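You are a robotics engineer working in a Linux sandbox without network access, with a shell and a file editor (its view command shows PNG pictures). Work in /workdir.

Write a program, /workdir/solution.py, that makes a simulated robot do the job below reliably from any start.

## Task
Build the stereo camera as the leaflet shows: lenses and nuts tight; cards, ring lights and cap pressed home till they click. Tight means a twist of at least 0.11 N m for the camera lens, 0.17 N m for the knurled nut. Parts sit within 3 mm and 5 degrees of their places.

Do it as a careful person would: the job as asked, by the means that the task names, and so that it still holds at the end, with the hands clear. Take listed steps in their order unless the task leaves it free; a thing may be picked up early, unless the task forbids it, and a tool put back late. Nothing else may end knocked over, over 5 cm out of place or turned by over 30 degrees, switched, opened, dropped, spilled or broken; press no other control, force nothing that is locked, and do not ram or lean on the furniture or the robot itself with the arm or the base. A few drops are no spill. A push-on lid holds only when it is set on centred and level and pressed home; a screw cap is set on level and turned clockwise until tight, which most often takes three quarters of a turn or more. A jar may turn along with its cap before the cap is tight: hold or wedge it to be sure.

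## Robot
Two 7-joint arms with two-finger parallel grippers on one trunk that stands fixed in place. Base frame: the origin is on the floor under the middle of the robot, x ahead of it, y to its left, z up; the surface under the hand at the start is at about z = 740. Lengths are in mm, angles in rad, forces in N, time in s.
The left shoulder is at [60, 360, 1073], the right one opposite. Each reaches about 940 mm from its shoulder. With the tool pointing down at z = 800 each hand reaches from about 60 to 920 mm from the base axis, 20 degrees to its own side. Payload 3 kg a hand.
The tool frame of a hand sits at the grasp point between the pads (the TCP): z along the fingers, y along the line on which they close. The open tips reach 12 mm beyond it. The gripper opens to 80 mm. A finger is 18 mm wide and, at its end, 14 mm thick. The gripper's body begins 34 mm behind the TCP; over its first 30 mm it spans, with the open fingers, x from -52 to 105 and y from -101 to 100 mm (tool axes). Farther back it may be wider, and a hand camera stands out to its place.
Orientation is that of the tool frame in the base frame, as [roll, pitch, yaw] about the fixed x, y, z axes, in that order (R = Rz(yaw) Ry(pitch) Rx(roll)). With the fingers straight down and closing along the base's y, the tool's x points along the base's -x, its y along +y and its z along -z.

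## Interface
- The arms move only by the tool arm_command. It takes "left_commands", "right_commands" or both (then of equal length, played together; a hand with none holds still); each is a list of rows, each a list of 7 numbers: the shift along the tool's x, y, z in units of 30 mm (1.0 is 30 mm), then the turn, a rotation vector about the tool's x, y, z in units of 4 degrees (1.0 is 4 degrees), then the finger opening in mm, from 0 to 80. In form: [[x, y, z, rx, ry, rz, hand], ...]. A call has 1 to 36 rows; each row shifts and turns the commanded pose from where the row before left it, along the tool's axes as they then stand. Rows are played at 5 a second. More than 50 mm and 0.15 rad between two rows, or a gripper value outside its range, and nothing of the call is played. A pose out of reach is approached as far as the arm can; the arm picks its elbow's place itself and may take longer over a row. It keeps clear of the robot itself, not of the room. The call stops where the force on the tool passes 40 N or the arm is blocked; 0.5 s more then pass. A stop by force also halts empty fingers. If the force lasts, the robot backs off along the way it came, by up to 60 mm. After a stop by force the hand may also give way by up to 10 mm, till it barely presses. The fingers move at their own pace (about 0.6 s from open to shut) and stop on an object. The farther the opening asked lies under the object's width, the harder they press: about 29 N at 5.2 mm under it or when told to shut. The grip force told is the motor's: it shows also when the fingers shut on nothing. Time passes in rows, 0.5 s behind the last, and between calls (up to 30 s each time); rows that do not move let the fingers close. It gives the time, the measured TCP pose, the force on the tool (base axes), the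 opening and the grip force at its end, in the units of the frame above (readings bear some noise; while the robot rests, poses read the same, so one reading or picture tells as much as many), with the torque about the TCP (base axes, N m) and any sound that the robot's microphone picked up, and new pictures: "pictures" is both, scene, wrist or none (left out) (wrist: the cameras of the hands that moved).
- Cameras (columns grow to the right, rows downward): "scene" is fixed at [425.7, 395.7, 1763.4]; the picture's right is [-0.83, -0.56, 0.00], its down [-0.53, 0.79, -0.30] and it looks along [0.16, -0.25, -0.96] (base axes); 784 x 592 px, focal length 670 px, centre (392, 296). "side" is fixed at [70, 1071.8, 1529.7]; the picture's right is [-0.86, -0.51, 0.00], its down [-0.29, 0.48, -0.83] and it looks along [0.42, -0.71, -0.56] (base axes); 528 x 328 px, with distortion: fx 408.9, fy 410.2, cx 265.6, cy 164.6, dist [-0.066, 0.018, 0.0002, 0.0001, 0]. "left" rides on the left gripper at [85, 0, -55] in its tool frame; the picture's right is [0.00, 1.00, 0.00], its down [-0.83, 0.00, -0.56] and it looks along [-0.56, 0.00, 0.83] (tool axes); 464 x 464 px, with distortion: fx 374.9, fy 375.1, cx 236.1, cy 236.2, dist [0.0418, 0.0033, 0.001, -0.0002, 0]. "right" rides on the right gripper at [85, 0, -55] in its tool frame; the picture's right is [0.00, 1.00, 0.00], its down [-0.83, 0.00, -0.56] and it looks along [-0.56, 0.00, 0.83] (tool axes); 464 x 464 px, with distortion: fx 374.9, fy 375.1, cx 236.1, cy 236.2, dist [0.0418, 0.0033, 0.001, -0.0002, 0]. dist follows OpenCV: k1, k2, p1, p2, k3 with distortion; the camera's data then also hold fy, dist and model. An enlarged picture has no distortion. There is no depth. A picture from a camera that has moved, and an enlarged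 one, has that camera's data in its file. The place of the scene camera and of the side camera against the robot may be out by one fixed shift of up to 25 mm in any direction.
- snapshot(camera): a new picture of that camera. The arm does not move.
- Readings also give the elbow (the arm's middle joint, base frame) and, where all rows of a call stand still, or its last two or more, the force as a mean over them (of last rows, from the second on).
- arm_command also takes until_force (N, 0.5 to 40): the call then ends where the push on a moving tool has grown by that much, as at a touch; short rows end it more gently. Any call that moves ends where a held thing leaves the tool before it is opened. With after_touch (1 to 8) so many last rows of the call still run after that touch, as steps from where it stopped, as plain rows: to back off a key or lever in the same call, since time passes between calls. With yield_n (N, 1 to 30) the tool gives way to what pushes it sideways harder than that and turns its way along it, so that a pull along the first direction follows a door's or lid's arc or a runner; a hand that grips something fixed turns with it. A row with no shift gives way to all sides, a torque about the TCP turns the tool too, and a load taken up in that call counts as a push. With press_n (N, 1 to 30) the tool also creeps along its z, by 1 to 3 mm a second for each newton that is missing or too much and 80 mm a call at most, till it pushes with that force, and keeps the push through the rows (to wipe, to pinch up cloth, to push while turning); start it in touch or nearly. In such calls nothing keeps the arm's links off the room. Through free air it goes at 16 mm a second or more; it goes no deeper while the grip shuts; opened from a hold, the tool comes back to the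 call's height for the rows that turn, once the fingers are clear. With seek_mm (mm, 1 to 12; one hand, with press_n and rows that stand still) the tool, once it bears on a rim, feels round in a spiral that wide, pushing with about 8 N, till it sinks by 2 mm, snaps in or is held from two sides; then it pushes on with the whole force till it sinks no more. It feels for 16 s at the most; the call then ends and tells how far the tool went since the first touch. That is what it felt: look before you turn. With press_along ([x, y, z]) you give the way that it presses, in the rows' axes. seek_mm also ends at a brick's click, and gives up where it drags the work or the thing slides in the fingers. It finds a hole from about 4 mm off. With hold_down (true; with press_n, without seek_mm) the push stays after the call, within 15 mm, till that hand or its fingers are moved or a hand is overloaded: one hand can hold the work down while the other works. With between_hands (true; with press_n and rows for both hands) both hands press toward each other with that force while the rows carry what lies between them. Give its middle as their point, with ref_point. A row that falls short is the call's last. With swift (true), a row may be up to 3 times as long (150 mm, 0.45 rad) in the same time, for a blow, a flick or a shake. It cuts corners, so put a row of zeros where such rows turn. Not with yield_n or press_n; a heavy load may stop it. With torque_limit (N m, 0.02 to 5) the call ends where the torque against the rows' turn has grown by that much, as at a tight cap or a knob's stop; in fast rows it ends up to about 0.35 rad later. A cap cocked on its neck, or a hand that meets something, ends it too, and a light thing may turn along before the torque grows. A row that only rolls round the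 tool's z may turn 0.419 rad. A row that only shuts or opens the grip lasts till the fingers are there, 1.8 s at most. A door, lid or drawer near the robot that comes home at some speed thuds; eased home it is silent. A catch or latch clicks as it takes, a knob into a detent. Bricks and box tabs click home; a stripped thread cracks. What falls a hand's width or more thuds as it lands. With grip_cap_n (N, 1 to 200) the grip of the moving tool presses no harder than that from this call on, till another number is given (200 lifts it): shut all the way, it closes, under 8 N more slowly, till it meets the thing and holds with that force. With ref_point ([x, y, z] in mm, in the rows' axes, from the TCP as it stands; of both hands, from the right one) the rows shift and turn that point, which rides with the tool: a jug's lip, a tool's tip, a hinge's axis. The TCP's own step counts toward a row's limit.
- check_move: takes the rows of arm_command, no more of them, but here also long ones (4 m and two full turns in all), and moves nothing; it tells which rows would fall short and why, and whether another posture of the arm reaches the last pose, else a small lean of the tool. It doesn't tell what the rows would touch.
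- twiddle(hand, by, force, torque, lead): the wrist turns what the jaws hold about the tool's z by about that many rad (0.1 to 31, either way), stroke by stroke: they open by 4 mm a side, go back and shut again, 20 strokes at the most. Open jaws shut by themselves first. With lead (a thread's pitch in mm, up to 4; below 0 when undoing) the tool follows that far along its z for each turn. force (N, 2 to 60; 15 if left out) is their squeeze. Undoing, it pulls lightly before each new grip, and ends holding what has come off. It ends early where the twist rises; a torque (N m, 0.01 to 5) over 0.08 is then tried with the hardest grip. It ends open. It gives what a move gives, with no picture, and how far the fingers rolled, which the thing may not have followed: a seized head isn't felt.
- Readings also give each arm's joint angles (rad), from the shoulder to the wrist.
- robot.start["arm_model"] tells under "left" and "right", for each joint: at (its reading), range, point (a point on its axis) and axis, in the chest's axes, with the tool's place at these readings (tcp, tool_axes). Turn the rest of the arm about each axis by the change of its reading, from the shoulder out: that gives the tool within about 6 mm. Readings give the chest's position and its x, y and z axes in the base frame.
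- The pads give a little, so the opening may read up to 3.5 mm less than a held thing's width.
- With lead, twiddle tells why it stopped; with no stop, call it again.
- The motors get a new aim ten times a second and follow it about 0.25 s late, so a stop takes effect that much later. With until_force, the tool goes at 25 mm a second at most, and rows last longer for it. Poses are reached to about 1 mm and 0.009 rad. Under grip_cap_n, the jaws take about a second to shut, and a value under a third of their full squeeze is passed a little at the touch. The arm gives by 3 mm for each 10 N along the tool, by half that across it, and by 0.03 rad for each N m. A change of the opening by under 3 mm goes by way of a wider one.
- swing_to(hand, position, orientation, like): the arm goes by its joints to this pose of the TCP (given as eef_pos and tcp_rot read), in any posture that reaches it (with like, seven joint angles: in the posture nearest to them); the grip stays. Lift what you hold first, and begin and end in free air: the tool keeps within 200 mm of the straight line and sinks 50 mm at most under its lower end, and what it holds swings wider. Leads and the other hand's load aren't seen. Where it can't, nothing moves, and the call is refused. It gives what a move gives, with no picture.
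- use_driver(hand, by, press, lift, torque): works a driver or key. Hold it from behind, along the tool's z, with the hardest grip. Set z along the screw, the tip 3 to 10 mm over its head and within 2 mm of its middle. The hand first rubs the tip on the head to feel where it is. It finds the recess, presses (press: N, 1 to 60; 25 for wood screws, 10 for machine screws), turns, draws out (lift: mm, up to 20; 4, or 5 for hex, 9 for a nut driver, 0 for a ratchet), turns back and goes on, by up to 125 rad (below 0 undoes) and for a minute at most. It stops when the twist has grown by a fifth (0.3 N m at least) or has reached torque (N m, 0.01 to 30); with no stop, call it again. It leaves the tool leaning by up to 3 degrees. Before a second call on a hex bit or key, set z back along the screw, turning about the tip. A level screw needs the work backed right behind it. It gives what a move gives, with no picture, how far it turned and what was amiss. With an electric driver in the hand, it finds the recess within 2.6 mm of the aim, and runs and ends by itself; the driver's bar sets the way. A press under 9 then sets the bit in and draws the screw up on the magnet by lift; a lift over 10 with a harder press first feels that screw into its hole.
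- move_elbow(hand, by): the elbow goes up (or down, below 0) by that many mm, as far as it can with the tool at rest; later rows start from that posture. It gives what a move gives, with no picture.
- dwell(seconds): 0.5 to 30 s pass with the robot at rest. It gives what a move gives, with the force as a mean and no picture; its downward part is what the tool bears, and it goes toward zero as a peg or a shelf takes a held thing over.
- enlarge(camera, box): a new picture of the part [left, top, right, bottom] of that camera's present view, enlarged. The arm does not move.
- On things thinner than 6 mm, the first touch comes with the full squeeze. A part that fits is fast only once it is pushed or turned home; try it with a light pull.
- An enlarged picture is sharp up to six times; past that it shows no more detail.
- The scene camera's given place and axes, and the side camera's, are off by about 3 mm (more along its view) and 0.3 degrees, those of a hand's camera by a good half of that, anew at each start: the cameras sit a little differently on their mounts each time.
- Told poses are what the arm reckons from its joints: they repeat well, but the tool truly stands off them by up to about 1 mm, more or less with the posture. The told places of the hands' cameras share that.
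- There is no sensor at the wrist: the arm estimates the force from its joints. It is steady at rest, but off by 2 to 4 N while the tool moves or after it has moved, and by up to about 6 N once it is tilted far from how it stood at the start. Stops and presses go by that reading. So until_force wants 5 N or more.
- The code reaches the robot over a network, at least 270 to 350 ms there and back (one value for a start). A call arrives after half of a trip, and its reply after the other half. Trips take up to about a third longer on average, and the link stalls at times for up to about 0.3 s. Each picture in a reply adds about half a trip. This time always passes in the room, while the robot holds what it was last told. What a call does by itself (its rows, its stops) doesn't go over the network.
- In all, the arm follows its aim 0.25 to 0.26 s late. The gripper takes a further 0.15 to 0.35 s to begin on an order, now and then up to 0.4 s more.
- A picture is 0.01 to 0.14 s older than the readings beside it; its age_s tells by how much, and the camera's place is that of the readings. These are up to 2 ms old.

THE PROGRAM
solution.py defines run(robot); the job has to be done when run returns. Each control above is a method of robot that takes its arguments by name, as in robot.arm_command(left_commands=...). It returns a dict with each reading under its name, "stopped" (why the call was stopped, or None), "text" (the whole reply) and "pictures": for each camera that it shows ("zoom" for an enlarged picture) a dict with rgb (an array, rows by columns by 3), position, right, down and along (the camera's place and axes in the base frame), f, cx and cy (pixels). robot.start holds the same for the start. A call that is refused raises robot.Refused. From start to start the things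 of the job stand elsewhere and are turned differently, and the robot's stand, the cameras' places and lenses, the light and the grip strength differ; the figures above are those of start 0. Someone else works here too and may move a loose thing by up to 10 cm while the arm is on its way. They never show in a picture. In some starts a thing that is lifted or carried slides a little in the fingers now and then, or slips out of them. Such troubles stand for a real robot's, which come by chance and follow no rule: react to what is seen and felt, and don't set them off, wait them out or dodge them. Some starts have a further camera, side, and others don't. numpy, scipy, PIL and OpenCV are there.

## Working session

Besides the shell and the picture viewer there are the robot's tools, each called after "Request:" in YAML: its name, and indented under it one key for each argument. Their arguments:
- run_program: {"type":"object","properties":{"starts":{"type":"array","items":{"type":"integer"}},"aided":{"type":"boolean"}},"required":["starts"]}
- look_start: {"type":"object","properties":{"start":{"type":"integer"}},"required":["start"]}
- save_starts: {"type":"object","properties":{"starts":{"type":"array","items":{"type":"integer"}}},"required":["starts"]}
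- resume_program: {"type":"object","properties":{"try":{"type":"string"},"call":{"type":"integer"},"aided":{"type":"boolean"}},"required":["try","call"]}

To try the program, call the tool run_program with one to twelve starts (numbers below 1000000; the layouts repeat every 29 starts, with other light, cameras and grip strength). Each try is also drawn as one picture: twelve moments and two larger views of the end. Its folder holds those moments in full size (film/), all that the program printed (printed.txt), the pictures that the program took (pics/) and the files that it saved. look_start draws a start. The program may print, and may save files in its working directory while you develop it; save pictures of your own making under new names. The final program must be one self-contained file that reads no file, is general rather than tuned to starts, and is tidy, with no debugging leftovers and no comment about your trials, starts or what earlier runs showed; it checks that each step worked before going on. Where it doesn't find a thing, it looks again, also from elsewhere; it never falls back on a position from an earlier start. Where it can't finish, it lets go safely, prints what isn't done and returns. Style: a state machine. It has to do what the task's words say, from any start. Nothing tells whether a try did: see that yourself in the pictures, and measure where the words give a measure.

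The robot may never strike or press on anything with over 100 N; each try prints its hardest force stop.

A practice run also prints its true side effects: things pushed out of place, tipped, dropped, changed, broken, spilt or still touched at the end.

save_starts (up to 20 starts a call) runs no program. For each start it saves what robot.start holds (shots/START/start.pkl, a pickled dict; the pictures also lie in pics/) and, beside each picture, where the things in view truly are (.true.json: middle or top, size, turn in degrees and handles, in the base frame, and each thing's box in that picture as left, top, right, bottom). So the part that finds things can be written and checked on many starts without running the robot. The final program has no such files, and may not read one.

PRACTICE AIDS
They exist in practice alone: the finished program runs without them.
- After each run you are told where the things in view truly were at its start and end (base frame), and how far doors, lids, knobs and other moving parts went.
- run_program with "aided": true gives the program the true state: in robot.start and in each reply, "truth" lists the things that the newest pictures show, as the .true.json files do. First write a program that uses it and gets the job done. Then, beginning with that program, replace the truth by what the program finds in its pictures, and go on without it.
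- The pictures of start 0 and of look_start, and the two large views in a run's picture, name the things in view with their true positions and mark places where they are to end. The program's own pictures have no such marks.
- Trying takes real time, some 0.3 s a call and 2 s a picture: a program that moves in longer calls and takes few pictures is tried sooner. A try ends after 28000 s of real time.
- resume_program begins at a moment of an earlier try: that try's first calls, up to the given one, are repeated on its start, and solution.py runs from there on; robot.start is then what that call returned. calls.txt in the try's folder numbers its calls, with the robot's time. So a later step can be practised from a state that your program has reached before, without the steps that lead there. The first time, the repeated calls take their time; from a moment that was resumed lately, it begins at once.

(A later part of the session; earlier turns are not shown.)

```bash
cd /workdir; cat src/a_shapes.py
```

```text
"""Builds the stereo camera of the leaflet.

The hand cameras find every part by its colour and then fit a model of its shape to the edges in
the picture. A planner picks hand, wrist turn and lean for each part so that the hand stays clear
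of everything else, and a state machine works through the leaflet, checking each step.
Lengths are in mm, angles in degrees and forces in N, all in the robot's base frame.
"""
from dataclasses import dataclass
from itertools import product

import cv2
import numpy as np
from scipy.spatial.transform import Rotation

# ---------------------------------------------------------------------------------------------
# Shapes
# ---------------------------------------------------------------------------------------------

TABLE = 740.0
X, Y, Z = np.eye(3)

PALETTE = {
    'table': (80, 128, 165), 'hand': (0, 0, 0), 'grey': (190, 194, 190), 'white': (225, 226, 215),
    'slate': (115, 120, 120), 'black': (32, 36, 40), 'red': (205, 38, 36), 'wine': (80, 32, 36),
    'gold': (190, 160, 65), 'yellow': (230, 192, 22), 'orange': (228, 118, 40),
    'green': (48, 150, 76), 'blue': (42, 100, 195), 'navy': (36, 52, 98),
    'purple': (112, 72, 185), 'smoke': (50, 44, 66),
}
COLOURS = list(PALETTE)


def unit(vector):
    return vector / np.maximum(np.linalg.norm(vector, axis=-1, keepdims=True), 1e-9)


def turn(axis, degrees):
    return Rotation.from_rotvec(np.radians(degrees) * np.asarray(axis, float)).as_matrix()


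def wrap(angle, period=360.0):
    return (angle + period / 2) % period - period / 2


@dataclass
class Solid:
    """An upright prism, round or square, that may have a hole of the same form through it."""
    colour: str
    is_round: bool
    centre: np.ndarray
    half: np.ndarray
    hole: np.ndarray

    def _span(self, origin, rays, half):
        """Where rays enter and leave the endless prism of this half size."""
        if self.is_round:
            a = (rays[:, :2] ** 2).sum(1) + 1e-12
            b = rays[:, :2] @ origin[:2]
            square = b * b - a * (origin[:2] @ origin[:2] - half[0] ** 2)
            root = np.sqrt(np.maximum(square, 0))
            return np.where(square > 0, (-b - root) / a, np.inf), (root - b) / a
        middle, width = -origin[:2] / rays[:, :2], half[:2] / np.abs(rays[:, :2])
        return (middle - width).max(1), (middle + width).min(1)

    def hit(self, origin, rays):
        """How far each ray goes before it meets the solid."""
        origin = origin - self.centre
        middle, width = -origin[2] / rays[:, 2], self.half[2] / np.abs(rays[:, 2])
        enter, leave = self._span(origin, rays, self.half)
        enter, leave = np.maximum(enter, middle - width), np.minimum(leave, middle + width)
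        if self.hole.any():
            near, far = self._span(origin, rays, self.hole)
            enter = np.where((near < enter) & (enter < far), far, enter)
        return np.where((enter < leave) & (enter > 0), enter, np.inf)

    def distance(self, points):
        """How far points are from the solid, taken as filled; below zero inside it."""
        off = np.abs(points - self.centre)
        if self.is_round:
            off = np.c_[np.hypot(off[:, 0], off[:, 1]), off[:, 2]] - self.half[1:]
        else:
            off = off - self.half
        return np.linalg.norm(np.maximum(off, 0), axis=1) + np.minimum(off.max(1), 0)

    def edges(self, eye, step):
        """Points and directions along all lines that can show as an edge from `eye`."""
        lines, points, tangents = [], [], []
        for half in (self.half[:2], self.hole) if self.hole.any() else (self.half[:2],):
            for z in (-self.half[2], self.half[2]):
                if self.is_round:
                    a = np.linspace(0, 2 * np.pi, max(10, int(6.3 * half[0] / step)), False)
                    points.append(np.c_[half[0] * np.cos(a), half[0] * np.sin(a), z + 0 * a])
                    tangents.append(np.c_[-np.sin(a), np.cos(a), 0 * a])
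                else:
                    ring = np.array([[1, 1, 1], [-1, 1, 1], [-1, -1, 1], [1, -1, 1]]) * [*half, z]
                    lines += zip(ring, np.roll(ring, 1, axis=0))
        if self.is_round:
            dx, dy = (eye - self.centre)[:2]
            spread = np.arccos(min(1.0, self.half[0] / (np.hypot(dx, dy) + 1e-9)))
            a = np.arctan2(dy, dx) + np.array([spread, -spread])
            posts = self.half[0] * np.c_[np.cos(a), np.sin(a)]
        else:
            posts = self.half[:2] * list(product((1, -1), repeat=2))
        lines += [(np.r_[p, -self.half[2]], np.r_[p, self.half[2]]) for p in posts]
        for start, end in lines:
            count = int(np.linalg.norm(end - start) / step)
            points.append(start + np.outer((np.arange(count) + 0.5) / max(count, 1), end - start))
            tangents.append(np.tile(unit(end - start), (count, 1)))
        return np.vstack(points) + self.centre, np.vstack(tangents)


def block(colour, length, width, low, high, x=0.0, y=0.0, hole=(0, 0)):
    return Solid(colour, False, np.array([x, y, (low + high) / 2]),
                 np.array([length, width, high - low]) / 2, np.array(hole) / 2)


def tube(colour, diameter, low, high, x=0.0, bore=0.0):
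    return Solid(colour, True, np.array([x, 0, (low + high) / 2]),
                 np.array([diameter, diameter, high - low]) / 2, np.array([bore, bore]) / 2)


def card(colour):
    return [block(colour, 10, 37.5, 10, 48), block('gold', 5.5, 27, 0, 10)]


def window(x, length, bore, collar):
    """A stretch of the hood's roof with a round hole in it."""
    return [block('yellow', length, 54, 74, 78, x, hole=(bore, bore)),
            tube('yellow', collar, 74, 78, x, bore)]


# Each shape stands on z = 0. The base's x runs along it, from the green slot to the blue one.
SHAPES = {
    'base': [block('grey', 320, 74.6, 0, 12), block('black', 31.8, 42, 12, 22, hole=(25, 35)),
             block('green', 11.4, 34.5, 12, 22, -37.5), block('blue', 11.4, 34.5, 12, 22, 37.5),
             *(block('black', 37.8, 37.8, 12, 22, x, hole=(31, 31)) for x in (-75, 75)),
             *(tube('grey', 6, 12, 24.5, x) for x in (-141, 141))],
    'holder': [block('slate', 110, 50, 0, 5),
               *(block('slate', 12.5, 34.5, 5, 15, x) for x in (-30, 30))],
    'green card': card('green'),
    'blue card': card('blue'),
    'projector': [block('gold', 23.4, 33.8, 0, 45.6), tube('black', 17.6, 45.6, 61.8),
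                  tube('wine', 12, 61, 61.9)],
    'cube': [block('red', 29.6, 29.6, 0, 31), tube('grey', 28, 31, 37.6, bore=21),
             tube('red', 21, 31, 37.5, bore=20.8)],
    'lens': [tube('grey', 20, 0, 5.2), tube('black', 29.5, 5.2, 31.2),
             tube('white', 29.6, 24.8, 27.2), tube('navy', 21.6, 30, 31.3)],
    'hood': [block('yellow', 310, 41, 0, 5), block('yellow', 210, 54, 0, 74, hole=(204, 48)),
             block('black', 204, 48, 5, 70), *window(0, 90, 13, 20), tube('yellow', 20, 78, 84, 0, 13),
             *window(-75, 60, 23.5, 42), tube('yellow', 42, 78, 84, -75, 35),
             *window(75, 60, 23.5, 42), tube('yellow', 42, 78, 84, 75, 35)],
    'nut': [tube('grey', 16, 0, 3.3), tube('grey', 24.5, 3.3, 16), tube('black', 6.5, 15, 16.1)],
    'filter': [tube('purple', 33.3, 0, 14.2, bore=26.5), tube('smoke', 26.5, 0.1, 14.1)],
    'ring light': [tube('white', 54, 0, 17.8, bore=27.4), tube('black', 27.4, 17, 17.7)],
    'cap': [tube('orange', 29.6, 0, 14.9)],
}


@dataclass(eq=False)
class Thing:
    """A set of solids somewhere in the room."""
    kind: str
    position: np.ndarray
    axes: np.ndarray
    solids: list = None

    def __post_init__(self):
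        self.solids = self.solids or SHAPES[self.kind]
        low = np.min([s.centre - s.half for s in self.solids], axis=0)
        high = np.max([s.centre + s.half for s in self.solids], axis=0)
        self.bounds = Solid('', False, (low + high) / 2, (high - low) / 2, np.zeros(2))

    @property
    def yaw(self):
        return np.degrees(np.arctan2(self.axes[1, 0], self.axes[0, 0]))

    @property
    def middle(self):
        return self.to_room(self.bounds.centre)

    @property
    def looks_round(self):
        """Whether a turn about the vertical leaves it as it is."""
        return all(s.is_round for s in self.solids) and abs(self.axes[2, 2]) > 0.9

    def to_room(self, points):
        return np.asarray(points, float) @ self.axes.T + self.position

    def to_own(self, points):
        return (points - self.position) @ self.axes

    def placed(self, position, axes):
        return Thing(self.kind, np.array(position, float), axes, self.solids)

    def shift(self, twist, pivot):
        """Moves it by twist[:3] and turns it by the rotation vector twist[3:] about `pivot`."""
        rotation = Rotation.from_rotvec(twist[3:]).as_matrix()
        self.position = pivot + rotation @ (self.position - pivot) + twist[:3]
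        self.axes = rotation @ self.axes

    def outline(self, step=6.0):
        return self.to_room(np.vstack([s.edges(X * 1e3, step)[0] for s in self.solids]))

    def distance(self, points):
        own = self.to_own(points)
        return np.min([solid.distance(own) for solid in self.solids], axis=0)


def standing(kind, x, y, yaw=0.0, z=TABLE):
    return Thing(kind, np.array([x, y, z], float), turn(Z, yaw))


def fingers(opening, pad=0.0):
    """The two fingers in the tool frame, each grown by `pad` on all sides."""
    return [block('hand', length + 2 * pad, outer - inner + 2 * pad, low - pad, high + pad,
                  y=side * (opening + inner + outer) / 2)
            for side in (-1, 1)
            for length, inner, outer, low, high in (
                (18, 0, 14.5, -7, 12), (20, 8, 21, -13, -7), (22, 11, 26.5, -34, -13))]


HAND_BODY = [block('hand', 40, 206, -112, -34), block('hand', 24, 32, -82, -46, x=-40),
             block('hand', 36, 28, -82, -48, x=90), block('hand', 90, 180, -190, -108)]
```

```bash
cd /workdir; cat src/b_vision.py; cat src/c_survey.py
```

```text
# ---------------------------------------------------------------------------------------------
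# Fitting shapes to pictures
# ---------------------------------------------------------------------------------------------

def log_colour(rgb):
    return np.log(np.asarray(rgb, np.float32) + 12)


TONES = log_colour(list(PALETTE.values()))


class View:
    """A picture without distortion, and where it was taken from."""

    def __init__(self, picture, hand=None, mount=np.zeros(6)):
        self.rgb = np.ascontiguousarray(picture['rgb'], np.uint8)
        self.tones = log_colour(cv2.GaussianBlur(self.rgb.astype(np.float32), (0, 0), 0.8))
        self.focal = float(picture['f'])
        self.centre = np.array([picture['cx'], picture['cy']], float)
        self.eye = np.array(picture['position'], float)
        self.axes = np.array([picture['right'], picture['down'], picture['along']], float).T
        self.hand = hand
        self.remount(mount)

    def remount(self, error):
        """Corrects the camera's place by a shift and a turn in its own axes."""
        self.eye = self.eye + self.axes @ error[:3]
        self.axes = self.axes @ Rotation.from_rotvec(error[3:]).as_matrix()

    def project(self, points):
        own = (points - self.eye) @ self.axes
        depth = np.maximum(own[..., 2], 1e-3)
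        return self.centre + self.focal * own[..., :2] / depth[..., None], depth

    def rays(self, pixels):
        flat = (np.atleast_2d(pixels) - self.centre) / self.focal
        return np.c_[flat, np.ones(len(flat))] @ self.axes.T + 1e-9

    def on_level(self, pixels, z):
        rays = self.rays(pixels)
        return self.eye + rays * ((z - self.eye[2]) / np.minimum(rays[:, 2:], -1e-3))

    def inside(self, pixels, border=0.0):
        size = np.array(self.rgb.shape[1::-1])
        return ((pixels >= border) & (pixels <= size - 1 - border)).all(-1)

    def render(self, pixels, things):
        """The colour and the depth that the models give at these pixels."""
        rays = self.rays(pixels)
        depth = np.where(rays[:, 2] < 0, (TABLE - self.eye[2]) / rays[:, 2], 1e6)
        colour = np.zeros(len(rays), int)
        for thing in things + ([self.hand] if self.hand else []):
            eye, own = thing.to_own(self.eye), rays @ thing.axes
            near = np.flatnonzero((thing.bounds.hit(eye, own) < depth)
                                  | (thing.bounds.distance(eye[None]) < 0))
            for solid in thing.solids if len(near) else ():
                hit = solid.hit(eye, own[near])
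                front = hit < depth[near]
                depth[near[front]] = hit[front]
                colour[near[front]] = COLOURS.index(solid.colour)
        return colour, depth


class Edges:
    """The edges that a group of things should show in a view, and the picture across them.

    For each edge point, `strength` tells how much the picture looks like the expected change of
    colour at each of the offsets `across` (mm); `pull` is the way in the room that offsets count.
    """

    def __init__(self, view, group, scene, reach, focus=None):
        scale = view.focal / max(np.linalg.norm(group[0].middle - view.eye), 30)
        step = max(1.5 if max(t.bounds.half[0] for t in group) < 60 else 2.5, 2.5 / scale)
        found = [(thing.to_room(p), t @ thing.axes.T) for thing in group for solid in thing.solids
                 for p, t in [solid.edges(thing.to_own(view.eye), step)]]
        points, tangents = (np.vstack(part) for part in zip(*found))
        pixels, depth = view.project(points)
        keep = view.inside(pixels, 4) & (depth > 15)
        points, tangents, pixels, depth = points[keep], tangents[keep], pixels[keep], depth[keep]
        along = unit(view.project(points + 0.1 * tangents)[0] - pixels)
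        normal, per_mm = along[:, ::-1] * [1, -1], view.focal / depth[:, None]
        things = group + [thing for thing in scene if thing not in group]
        gap = normal * np.maximum(0.4 * per_mm, 0.7)
        colour, seen = view.render(np.vstack([pixels - gap, pixels + gap]), things)
        colour, seen = colour.reshape(2, -1), seen.reshape(2, -1)
        keep = ((colour[0] != colour[1]) & (colour != COLOURS.index('hand')).all(0)
                & (np.abs(seen.min(0) - depth) < 2 + 3 / per_mm[:, 0]))
        self.points, pixels, normal, per_mm = points[keep], pixels[keep], normal[keep], per_mm[keep]
        self.pull = np.c_[normal, -((pixels - view.centre) * normal).sum(1) / view.focal]
        self.pull = self.pull @ view.axes.T
        self.weight = np.ones(len(self.points))
        if focus is not None:
            self.weight /= 1 + ((self.points - focus) ** 2).sum(1) / 60 ** 2
        self.tolerance = max(0.5, 1.0 / scale)
        pitch = self.tolerance / 3
        count = int(reach / pitch) + 2
        self.across = np.arange(-count, count + 1) * pitch
        self.strength = np.zeros((0, len(self.across)))
        if len(self.points):
            change = TONES[colour[1, keep]] - TONES[colour[0, keep]]
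            offsets = np.arange(-count - 4, count + 5) * pitch
            path = pixels[:, None] + (normal * per_mm)[:, None] * offsets[:, None]
            self.strength = self._steps(view, path.astype(np.float32), change)

    @staticmethod
    def _steps(view, path, change):
        """Steps in colour along each path. Hue counts more than brightness, which shadows alter."""
        key = change - 0.85 * change.mean(1, keepdims=True)
        key /= np.maximum((key * change).sum(1, keepdims=True), 0.05)
        tones = cv2.remap(view.tones, path[..., 0], path[..., 1], cv2.INTER_LINEAR,
                          borderMode=cv2.BORDER_REPLICATE)
        level = (tones * key[:, None].astype(np.float32)).sum(2)
        kernel = np.array([[-1, -2, -2, -1.5, 0, 1.5, 2, 2, 1]], np.float32) / 5.5
        return np.maximum(cv2.filter2D(level, -1, kernel)[:, 4:-4], 0)

    def slopes(self, pivot):
        """How each edge point's offset changes with a shift and a turn about `pivot`."""
        return np.c_[self.pull, np.cross(self.points - pivot, self.pull)]

    def nearest(self, spread):
        """For each edge point, the offset of the best step near it and how much it counts."""
        rows = np.arange(len(self.points))
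        padded = np.pad(self.strength, ((0, 0), (1, 1)), constant_values=np.inf)
        peaks = (self.strength >= padded[:, :-2]) & (self.strength > padded[:, 2:])
        merit = peaks * np.minimum(self.strength, 0.8) * np.exp(-0.5 * (self.across / spread) ** 2)
        best = np.clip(merit.argmax(1), 1, len(self.across) - 2)
        before, peak, after = (self.strength[rows, best + k] for k in (-1, 0, 1))
        fraction = np.clip(0.5 * (after - before) / np.maximum(2 * peak - before - after, 1e-6), -1, 1)
        offset = self.across[best] + fraction * (self.across[1] - self.across[0])
        return offset, self.weight * peaks[rows, best] * np.clip((peak - 0.1) / 0.3, 0, 1)


def solve(slopes, offsets, weights, tolerance, stiffness, pulled=0.0):
    """Robust least squares, with a spring of `stiffness` that pulls the answer to `pulled`."""
    answer = np.zeros(slopes.shape[1])
    for width in (4, 2, 1, 1):
        share = weights / (1 + ((offsets - slopes @ answer) / (width * tolerance)) ** 2)
        answer = np.linalg.solve((slopes.T * share) @ slopes + np.diag(stiffness),
                                 (slopes.T * share) @ offsets + stiffness * pulled)
    return answer


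def slide(axis, spread):
    return np.r_[axis, 0, 0, 0] * spread


def swivel(axis, degrees):
    return np.r_[0, 0, 0, axis] * np.radians(degrees)


def on_table(thing, spread, degrees):
    """The ways in which a standing thing may be off its assumed place, each at its likely size."""
    ways = [slide(X, spread), slide(Y, spread)]
    return ways if thing.looks_round else ways + [swivel(Z, degrees)]


def fit(views, group, scene, ways, search=True, focus=None):
    """Moves a rigid group of things along `ways` till its edges lie on those in the views.

    Returns the share of edge points that then match, and how many there are.
    """
    ways = np.array(ways).T
    pivot = group[0].middle if focus is None else focus
    size = np.linalg.norm(group[0].bounds.half)
    extent = np.linalg.norm(ways[:3], axis=0) + size * np.linalg.norm(ways[3:], axis=0)
    moved, score, count = np.zeros(ways.shape[1]), 0.0, 0
    for stage in range(0 if search else 1, 4):
        reach = 2.2 * np.linalg.norm(extent[:3]) if stage == 0 else 3.0
        edges = [Edges(view, group, scene, reach, focus) for view in views]
        edges = [e for e in edges if len(e.points)]
        count = sum(len(e.points) for e in edges)
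        if count < 8:
            return 0.0, count
        slopes = [e.slopes(pivot) @ ways for e in edges]
        tolerance = np.mean([e.tolerance for e in edges])
        if stage == 0:
            step = best_on_grid(edges, slopes, extent)
        else:
            offsets, weights = (np.concatenate(part) for part in zip(
                *(e.nearest(tolerance * (3 if stage == 1 else 1.5)) for e in edges)))
            step = solve(np.vstack(slopes), offsets, weights, tolerance,
                         np.full(len(moved), 2.0), -moved)
            close = np.abs(offsets - np.vstack(slopes) @ step) < 1.3 * tolerance
            score = (weights * close).sum() / sum(e.weight.sum() for e in edges)
        moved += step
        for thing in group:
            thing.shift(ways @ step, pivot)
        pivot = pivot + (ways @ step)[:3]
    return score, count


def best_on_grid(edges, slopes, extent):
    """Tries the first three ways on a grid of twice their likely size; gives the best step."""
    ticks = [np.linspace(-2, 2, 2 * int(np.clip(2 * e / 1.2, 1, 8)) + 1) for e in extent[:3]]
    grid = np.array(list(product(*ticks)))
    cell = max(e * (t[1] - t[0]) for e, t in zip(extent, ticks))
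    merit = np.zeros(len(grid))
    for e, slope in zip(edges, slopes):
        pitch, some = e.across[1] - e.across[0], slice(None, None, len(e.points) // 250 + 1)
        kernel = np.ones((1, 2 * int(cell / pitch / 2) + 1), np.uint8)
        strength = cv2.dilate(np.minimum(e.strength[some], 0.6), kernel)
        index = np.rint((slope[some, :len(ticks)] @ grid.T - e.across[0]) / pitch).astype(int)
        merit += e.weight[some] @ np.take_along_axis(strength, index.clip(0, len(e.across) - 1), 1)
    best = grid[(merit * (1 - 0.01 * (grid ** 2).sum(1))).argmax()]
    return np.r_[best, np.zeros(len(extent) - len(best))]


def calibrate(views, base, scene):
    """How a hand camera is off its told place, from views of the base at several wrist turns."""
    spread = np.r_[[2.0] * 3, [0.004] * 3]
    total, scores = np.zeros(6), []
    for stage in range(5):
        slopes, offsets, weights, scores = [], [], [], []
        for view in views:
            copy = base.placed(base.position, base.axes)
            others = [thing for thing in scene if thing is not base]
            scores.append(fit([view], [copy], others, on_table(base, 4, 1), stage == 0)[0])
            edges = Edges(view, [copy], others, 3.0)
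            offset, weight = edges.nearest(1.0)
            true = base.to_room(copy.to_own(edges.points))
            camera = edges.slopes(view.eye)
            slopes.append(np.c_[-camera[:, :3] @ view.axes, -camera[:, 3:] @ view.axes,
                                edges.slopes(base.position)[:, [0, 1, 5]]])
            offsets.append(offset + ((edges.points - true) * edges.pull).sum(1))
            weights.append(weight)
        step = solve(np.vstack(slopes), np.concatenate(offsets), np.concatenate(weights), 0.7,
                     np.r_[8 / spread ** 2, 1e-3, 1e-3, 1], np.r_[-total, 0, 0, 0])
        total += step[:6]
        base.shift(np.r_[step[6:8], 0, 0, 0, step[8]], base.position)
        for view in views:
            view.remount(step[:6])
    misfit = [np.average(np.abs(o), weights=w + 1e-9) for o, w in zip(offsets, weights) if len(o)]
    return total, min(scores), max(misfit, default=np.inf)


# ---------------------------------------------------------------------------------------------
# Finding things on the table
# ---------------------------------------------------------------------------------------------

CELL = 4.0
GRID = np.dstack(np.meshgrid(np.arange(340, 1100, CELL), np.arange(-680, 840, CELL), indexing='ij'))
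HUES = ('table', 'grey', 'red', 'orange', 'gold', 'yellow', 'green', 'blue', 'purple')
MARKS = {
    'base': ('grey', 'black', 'green', 'blue'), 'hood': ('yellow', 'gold'), 'ring light': ('grey',),
    'green card': ('green',), 'blue card': ('blue',), 'projector': ('gold', 'yellow', 'black'),
    'cube': ('red',), 'filter': ('purple',), 'cap': ('orange',), 'nut': ('grey',), 'lens': ('black',),
}
SYMMETRY = {'base': 360, 'hood': 180, 'green card': 180, 'blue card': 180, 'projector': 180, 'cube': 90}


def sort_colours(view):
    """Labels each pixel with a colour, taking the table's blue as the measure of the light."""
    tones = view.tones
    bluish = (tones[..., 2] - tones[..., 0] > 0.3) & (tones[..., 1] - tones[..., 0] > 0.15)
    if bluish.mean() > 0.05:
        tones = tones - np.median(tones[bluish], axis=0) + TONES[0]
    hues = np.array([COLOURS.index(name) for name in HUES])
    chroma, known = np.diff(tones, axis=2), np.diff(TONES[hues], axis=1)
    labels = hues[np.stack([((chroma - k) ** 2).sum(2) for k in known]).argmin(0)]
    dark = tones.mean(2) < TONES[0].mean() - 0.7
    labels[dark & (chroma[..., 0] < 0.32) & (np.abs(chroma[..., 1]) < 0.5)
           & (chroma[..., 0] > -0.3)] = COLOURS.index('black')
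    return labels


class Survey:
    """Wide views of the table, and the search for things in them."""

    def __init__(self):
        self.views, self.labels = [], []

    def add(self, view):
        labels = sort_colours(view)
        rows, columns = labels.shape
        coarse = np.dstack(np.meshgrid(np.arange(2, columns, 4), np.arange(2, rows, 4)))
        hidden = view.render(coarse.reshape(-1, 2), [])[0] == COLOURS.index('hand')
        hidden = cv2.dilate(hidden.reshape(coarse.shape[:2]).astype(np.uint8), np.ones((3, 3)))
        labels[cv2.resize(hidden, (columns, rows), interpolation=cv2.INTER_NEAREST) > 0] = -1
        self.views.append(view)
        self.labels.append(labels)

    def share(self, colours, z):
        """For each cell of the grid at height z, the share of views that show these colours."""
        marked, seen = np.zeros((2, *GRID.shape[:2]), np.float32)
        for view, labels in zip(self.views, self.labels):
            pixels = view.project(np.dstack([GRID, np.full(GRID.shape[:2], z)]))[0]
            masks = np.dstack([np.isin(labels, [COLOURS.index(c) for c in colours]), labels >= 0])
            flat = cv2.remap(cv2.blur(masks.astype(np.float32), (3, 3)),
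                             pixels.clip(-9, 9999).astype(np.float32), None, cv2.INTER_LINEAR)
            marked, seen = marked + flat[..., 0], seen + flat[..., 1]
        return marked / np.maximum(seen, 0.5)

    def bare_table(self):
        return self.share(('table',), TABLE) > 0.15

    def spots(self, model, count):
        """The likeliest places and turns for a thing, judged by its colours alone."""
        share = self.share(MARKS[model.kind], model.middle[2])
        length, width = np.ptp(model.outline(), axis=0)[:2] / 2
        is_long = length > 100
        if not is_long:
            length = width = (length + width) / 2 + 1
        size = int((length + 20) / CELL)
        cells = np.dstack(np.meshgrid(*[np.arange(-size, size + 1) * CELL] * 2, indexing='ij'))
        yaws, answers = np.arange(0, 180, 5) if is_long else [0], []
        for yaw in yaws:
            own = np.abs(cells @ turn(Z, yaw)[:2, :2])
            off = (own - [length, width]).max(2) if is_long else np.linalg.norm(own, axis=2) - length
            core, rim = off < 0, (off > 5) & (off < 20)
            kernel = core / core.sum() - 0.9 * rim / rim.sum()
            answers.append(cv2.filter2D(share, -1, kernel.astype(np.float32)))
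        best, which = np.max(answers, axis=0), np.argmax(answers, axis=0)
        for _ in range(count):
            cell = np.unravel_index(best.argmax(), best.shape)
            if best[cell] < 0.1:
                return
            yield GRID[cell], yaws[which[cell]] if is_long else None
            best[np.linalg.norm(GRID - GRID[cell], axis=2) < 22] = 0

    def best_view(self, thing, scene):
        """The view that shows the thing most fully and largest."""
        def merit(view):
            points = thing.outline(10.0)
            pixels, depth = view.project(points)
            others = [other for other in scene if other is not thing]
            free = view.inside(pixels, 6) & (view.render(pixels, others)[1] > depth - 15)
            return free.mean() ** 4 * view.focal / np.linalg.norm(thing.middle - view.eye)
        return max(self.views, key=merit)

    def colour_match(self, view, thing, scene):
        """How well the picture shows table around the thing and none on it."""
        labels = self.labels[self.views.index(view)]
        corners = view.project(thing.outline())[0]
        low, high = corners.min(0) - 3, corners.max(0) + 3
        pixels = np.dstack(np.meshgrid(*np.linspace(low, high, 30).T)).reshape(-1, 2)
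        pixels = pixels[view.inside(pixels)]
        others = [other for other in scene if other is not thing]
        (colour, depth), behind = view.render(pixels, [thing] + others), view.render(pixels, others)
        seen = labels[tuple(np.rint(pixels[:, ::-1]).astype(int).T)]
        marks = [COLOURS.index(c) for c in MARKS[thing.kind]]
        main = COLOURS.index(max(thing.solids, key=lambda s: s.half.prod()).colour)
        on = (depth < behind[1]) & (colour == main) & (seen >= 0)
        return np.isin(seen[on], marks).mean() if on.sum() > 10 else 0.0

    def confirm(self, thing, scene, spread, degrees):
        """Fits a thing in its best view and tells how sure it is that it is there."""
        view = self.best_view(thing, scene)
        score, count = fit([view], [thing], scene, on_table(thing, spread, degrees))
        enough = min(1.0, count / (150 if thing.bounds.half[0] > 100 else 20))
        return enough * score * min(1.0, self.colour_match(view, thing, scene) / 0.6)

    def find(self, model, wanted, scene):
        """Up to `wanted` new things that rest as `model` does, each with how sure it is."""
        found = []
        for place, yaw in self.spots(model, wanted + 4 + sum(t.kind == model.kind for t in scene)):
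            if any(t.kind != 'holder' and t.distance(np.array([[*place, t.middle[2]]]))[0] < 4
                   for t in scene):
                continue
            period = SYMMETRY.get(model.kind, 360) if model.axes[2, 2] > 0.9 else 360
            if yaw is not None:
                yaws, spread, degrees = np.arange(yaw, yaw + period, 180), 9, 2.5
            else:
                yaws, spread, degrees = [0] if model.looks_round else range(0, period, 30), 6, 8
            tries = []
            for angle in yaws:
                thing = model.placed(model.position + [*(place - model.middle[:2]), 0], model.axes)
                thing.shift(swivel(Z, angle), thing.middle)
                tries.append((self.confirm(thing, scene, spread, degrees), thing))
            sure, thing = max(tries, key=lambda item: item[0])
            if all(np.linalg.norm(thing.middle - other.middle) > 20 for _, other in found):
                found.append((sure, thing))
            if sum(sure > 0.8 for sure, _ in found) >= wanted:
                break
        return sorted(found, key=lambda item: -item[0])[:wanted]

    def leaflet(self):
        """The leaflet's foot as a thing: x points away from the robot and it leans back that way."""
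        paper = self.share(('grey',), TABLE) > 0.6
        table = self.share(('table',), TABLE) > 0.6
        wide = cv2.blur(paper.astype(np.float32), (15, 15)) > 0.5
        foot = np.roll(table, 2, 0) & paper & np.roll(wide, -7, 0) & (GRID[..., 0] > 820)
        points = GRID[foot]
        best = (0, None)
        for yaw in np.arange(-30, 30.1, 1.0):
            own = points @ turn(Z, yaw)[:2, :2]
            for x in np.unique(np.round(own[:, 0] / CELL) * CELL):
                along = own[np.abs(own[:, 0] - x) < 5, 1]
                if len(along) > best[0]:
                    best = (len(along), (yaw, x, along.min(), along.max()))
        if best[0] < 15:
            return None
        yaw, x, low, high = best[1]
        width = max(high - low, 2 * LEAFLET_WIDTH - (high - low))
        centre = turn(Z, yaw) @ [x - 2, (low + high) / 2, TABLE]
        return Thing('leaflet', centre, turn(Z, yaw), [block('white', 1, width, 0, 1)])


LEAFLET_WIDTH = 400.0
```

```bash
cd /workdir; cat dev.py; cat t3.py; cat t1.py; cat mont.py; cat meas.py; cat tab.py
```

```text
import pickle,sys,glob,time
import numpy as np,cv2
from mont import mont
for f in sorted(glob.glob('/workdir/src/[a-y]_*.py')): exec(compile(open(f).read(),f,'exec'))
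NAME={'camera base':'base','camera cube':'cube','pattern projector':'projector','camera hood':'hood','lens filter':'filter','image card':'green card','power card':'blue card','camera lens':'lens','knurled nut':'nut','ring light':'ring light','projector cap':'cap'}
def from_truth(t): return standing(NAME[t['name']],t['centre'][0],t['centre'][1],t['yaw'],t['foot_top_z'][0])
def R5(q): return Rotation.from_euler('ZXY',[q[3],0,180+q[4]],degrees=True).as_matrix()
def dataset(s):
    d=pickle.load(open('/workdir/runs/009_start%s/data.pkl'%s,'rb'))
    things=[from_truth(t) for t in d['truth'].values()]
    return things,[(tag,h,View(p,Thing('hand',np.array(q[:3]),R5(q),fingers(80,3)+HAND_BODY[:1]))) for tag,h,q,p in d['pics']]
def overlay(view,groups,scene,k=1,text=''):
    im=cv2.resize(view.rgb[:,:,::-1],None,fx=k,fy=k,interpolation=cv2.INTER_CUBIC)
    for g in groups:
        e=Edges(view,g if isinstance(g,list) else [g],scene,3.0)
        if not len(e.points): continue
        o,w=e.nearest(1.5*e.tolerance); px=view.project(e.points)[0]
        for p,a,b in zip(px,o,w):
            cv2.circle(im,tuple(np.rint(((p+.5)*k-.5)*16).astype(int)),16,(0,255,0) if b>.5 and abs(a)<1.3*e.tolerance else (255,0,255),-1,cv2.LINE_AA,4)
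    cv2.putText(im,text,(4,18),0,.55,(0,255,255),2); return im
from dev import *
COUNT={'base':1,'hood':1,'green card':1,'blue card':1,'ring light':2,'projector':1,'cube':2,'filter':2,'cap':1,'nut':2,'lens':2}
ims=[]
for s in (1,2,3,4,6,8,11,16):
    T,P=dataset(s); t0=time.time()
    S=Survey()
    for tag,h,v in P:
        if tag=='survey': S.add(v)
    scene=[]; out=[]
    for k,n in COUNT.items():
        for sure,t in S.find(standing(k,0,0,0,745 if 'card' in k else 740),n+(s==3),scene):
            u=min([u for u in T if u.kind==k],key=lambda u:np.linalg.norm(u.position-t.position)); e=np.linalg.norm(u.position-t.position)
            dy=wrap(t.yaw-u.yaw,SYMMETRY.get(k,.001))
            out.append('%s %.2f'%(k[:4],sure)+(' e%.0f'%e if e>3.5 else '')+(' y%.0f'%dy if abs(dy)>3 else ''))
            if sure>.5: scene.append(t)
    L=S.leaflet()
    print(s,round(time.time()-t0,1),len(scene),'; '.join(out),'| leaf',L and (L.position.round(),round(L.yaw),L.bounds.half[1]*2))
    if s in(3,8,11): ims+=[np.array(list(PALETTE.values()),np.uint8)[:,::-1][l] for l in S.labels]
mont(ims,'v/m.png',4,.8)
from dev import *
ims=[]
for s in (1,2,3,4,6,8,11,16):
    T,P=dataset(s)
    base=[t for t in T if t.kind=='base'][0]
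    mount={}
    for h in ('left','right'):
        V=[v for tag,hh,v in P if tag=='cal' and hh==h]
        if not V: mount[h]=np.zeros(6); continue
        b=base.placed(base.position,base.axes); t0=time.time()
        m,sc,mis=calibrate(V,b,[t for t in T if t is not base]); mount[h]=m
        print(s,h,m[:3].round(2),np.degrees(m[3:]).round(2),round(sc,2),round(mis,2),(b.position-base.position)[:2].round(1),round(wrap(b.yaw-base.yaw),1),round(time.time()-t0,2))
        if s==3: ims+=[overlay(v,[b],[],1) for v in V[:2]]
    out=[]
    for tag,h,v in P:
        if tag in NAME:
            v.remount(mount[h]); t=min([t for t in T if t.kind==NAME[tag]],key=lambda t:np.linalg.norm(t.position[:2]-v.hand.position[:2]))
            c=t.placed(t.position,t.axes); sc,n=fit([v],[c],[x for x in T if x is not t],on_table(c,3,4))
            out.append('%s %.2f %s'%(c.kind[:4],sc,((c.position-t.position)@v.hand.axes)[:2].round(1)))
            if s==3 or (s==1 and c.kind=='hood'): ims.append(overlay(v,[c],[],1,'%.2f'%sc))
    print('   ','; '.join(out))
mont(ims,'v/m.png',4,.95)
import sys, cv2, numpy as np
def mont(files, out, cols, scale=1.0, label=True):
    ims=[]
    for f in files:
        im=cv2.imread(f) if isinstance(f,str) else f
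        im=cv2.resize(im,None,fx=scale,fy=scale,interpolation=cv2.INTER_AREA if scale<1 else cv2.INTER_CUBIC)
        if label and isinstance(f,str): cv2.putText(im,'/'.join(f.split('/')[-3:]).replace('/pics',''),(3,12),0,0.4,(0,0,255),1)
        ims.append(im)
    h=max(i.shape[0] for i in ims); w=max(i.shape[1] for i in ims)
    rows=(len(ims)+cols-1)//cols
    M=np.zeros((rows*h,cols*w,3),np.uint8)
    for k,im in enumerate(ims):
        M[k//cols*h:k//cols*h+im.shape[0],k%cols*w:k%cols*w+im.shape[1]]=im
    cv2.imwrite(out,M)
if __name__=='__main__':
    mont(sys.argv[4:],sys.argv[1],int(sys.argv[2]),float(sys.argv[3]))
import json, cv2, numpy as np
from mont import mont
def load(f):
    c=json.load(open(f.replace('.png','.json'))); c={k:(np.array(v) if isinstance(v,list) else v) for k,v in c.items()}
    c['rgb']=cv2.imread(f)[:,:,::-1].copy(); return c
def proj(c,P):
    d=np.asarray(P,float)-c['position']; z=d@c['along']
    return np.stack([c['cx']+c['f']*(d@c['right'])/z, c['cy']+c['f']*(d@c['down'])/z],-1)
def rect(f,O,U,V,size,n=500,grid=5):
    c=load(f); t=(np.arange(n)-n/2)*size/n
    P=np.array(O)+t[None,:,None]*np.array(U)+t[:,None,None]*np.array(V)
    q=proj(c,P).astype(np.float32)
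    im=cv2.remap(c['rgb'][:,:,::-1].copy(),q[...,0],q[...,1],cv2.INTER_CUBIC)
    for k in range(-int(size/2),int(size/2)+1):
        x=int(round(n/2+k*n/size)); L=14 if k%10==0 else 9 if k%5==0 else 4
        cv2.line(im,(x,n//2-L),(x,n//2),(255,0,255),1); cv2.line(im,(n//2-L,x),(n//2,x),(255,0,255),1)
    return im
def back(c,px,z):
    d=c['along']+c['right']*(px[0]-c['cx'])/c['f']+c['down']*(px[1]-c['cy'])/c['f']
    return c['position']+d*(z-c['position'][2])/d[2]
if __name__=='__main__':
    d='runs/005_start0/pics/'
    X=[0,1,0];Y=[1,0,0]
    ims=[rect(d+'002_zoom.png',[559,181,762],X,Y,100),rect(d+'005_zoom.png',[560,256,762],X,Y,62.5),rect(d+'007_zoom.png',[561,321,752],X,Y,100),rect(d+'010_zoom.png',[559,218,762],X,Y,50),
     rect(d+'015_zoom.png',[592,382,778],X,Y,50),rect(d+'017_zoom.png',[572,481,756],X,Y,50),rect(d+'021_zoom.png',[605,-233,771],X,Y,50),rect(d+'026_zoom.png',[538,-28,758],X,Y,62.5),rect(d+'029_zoom.png',[702,-49,754],X,Y,50)]
    mont(ims,'v/m.png',3)
import json, pickle, glob, numpy as np
import sys
for s in map(int,sys.argv[1:]):
    st=pickle.load(open(f'shots/{s}/start.pkl','rb'))
    T={}
    for f in glob.glob(f'shots/{s}/pics/*.true.json'):
        for t in json.load(open(f))['things']:
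            T[(t['name'],tuple(t['centre']))]=t
    print(s,'L',st['left_eef_pos'],st['left_tcp_rot'],'R',st['right_eef_pos'],st['right_tcp_rot'],list(st['pictures']), st['chest position'], st['pictures']['scene']['position'], st['pictures']['scene']['f'], st['pictures']['left']['f'],st['pictures']['left']['rgb'].shape)
    print('   ',len(T),'; '.join(f"{k[0].split()[-1] if 'card' not in k[0] else k[0].split()[0]} {int(k[1][0])},{int(k[1][1])}"+(f"@{int(t['yaw'])}" if k[0] in('camera base','camera hood','image card','power card') else '') for k,t in sorted(T.items())), set(t['foot_top_z'][0] for t in T.values()), set(tuple(t['size']) for t in T.values() if t['name'] in ('camera base','camera hood')))
```

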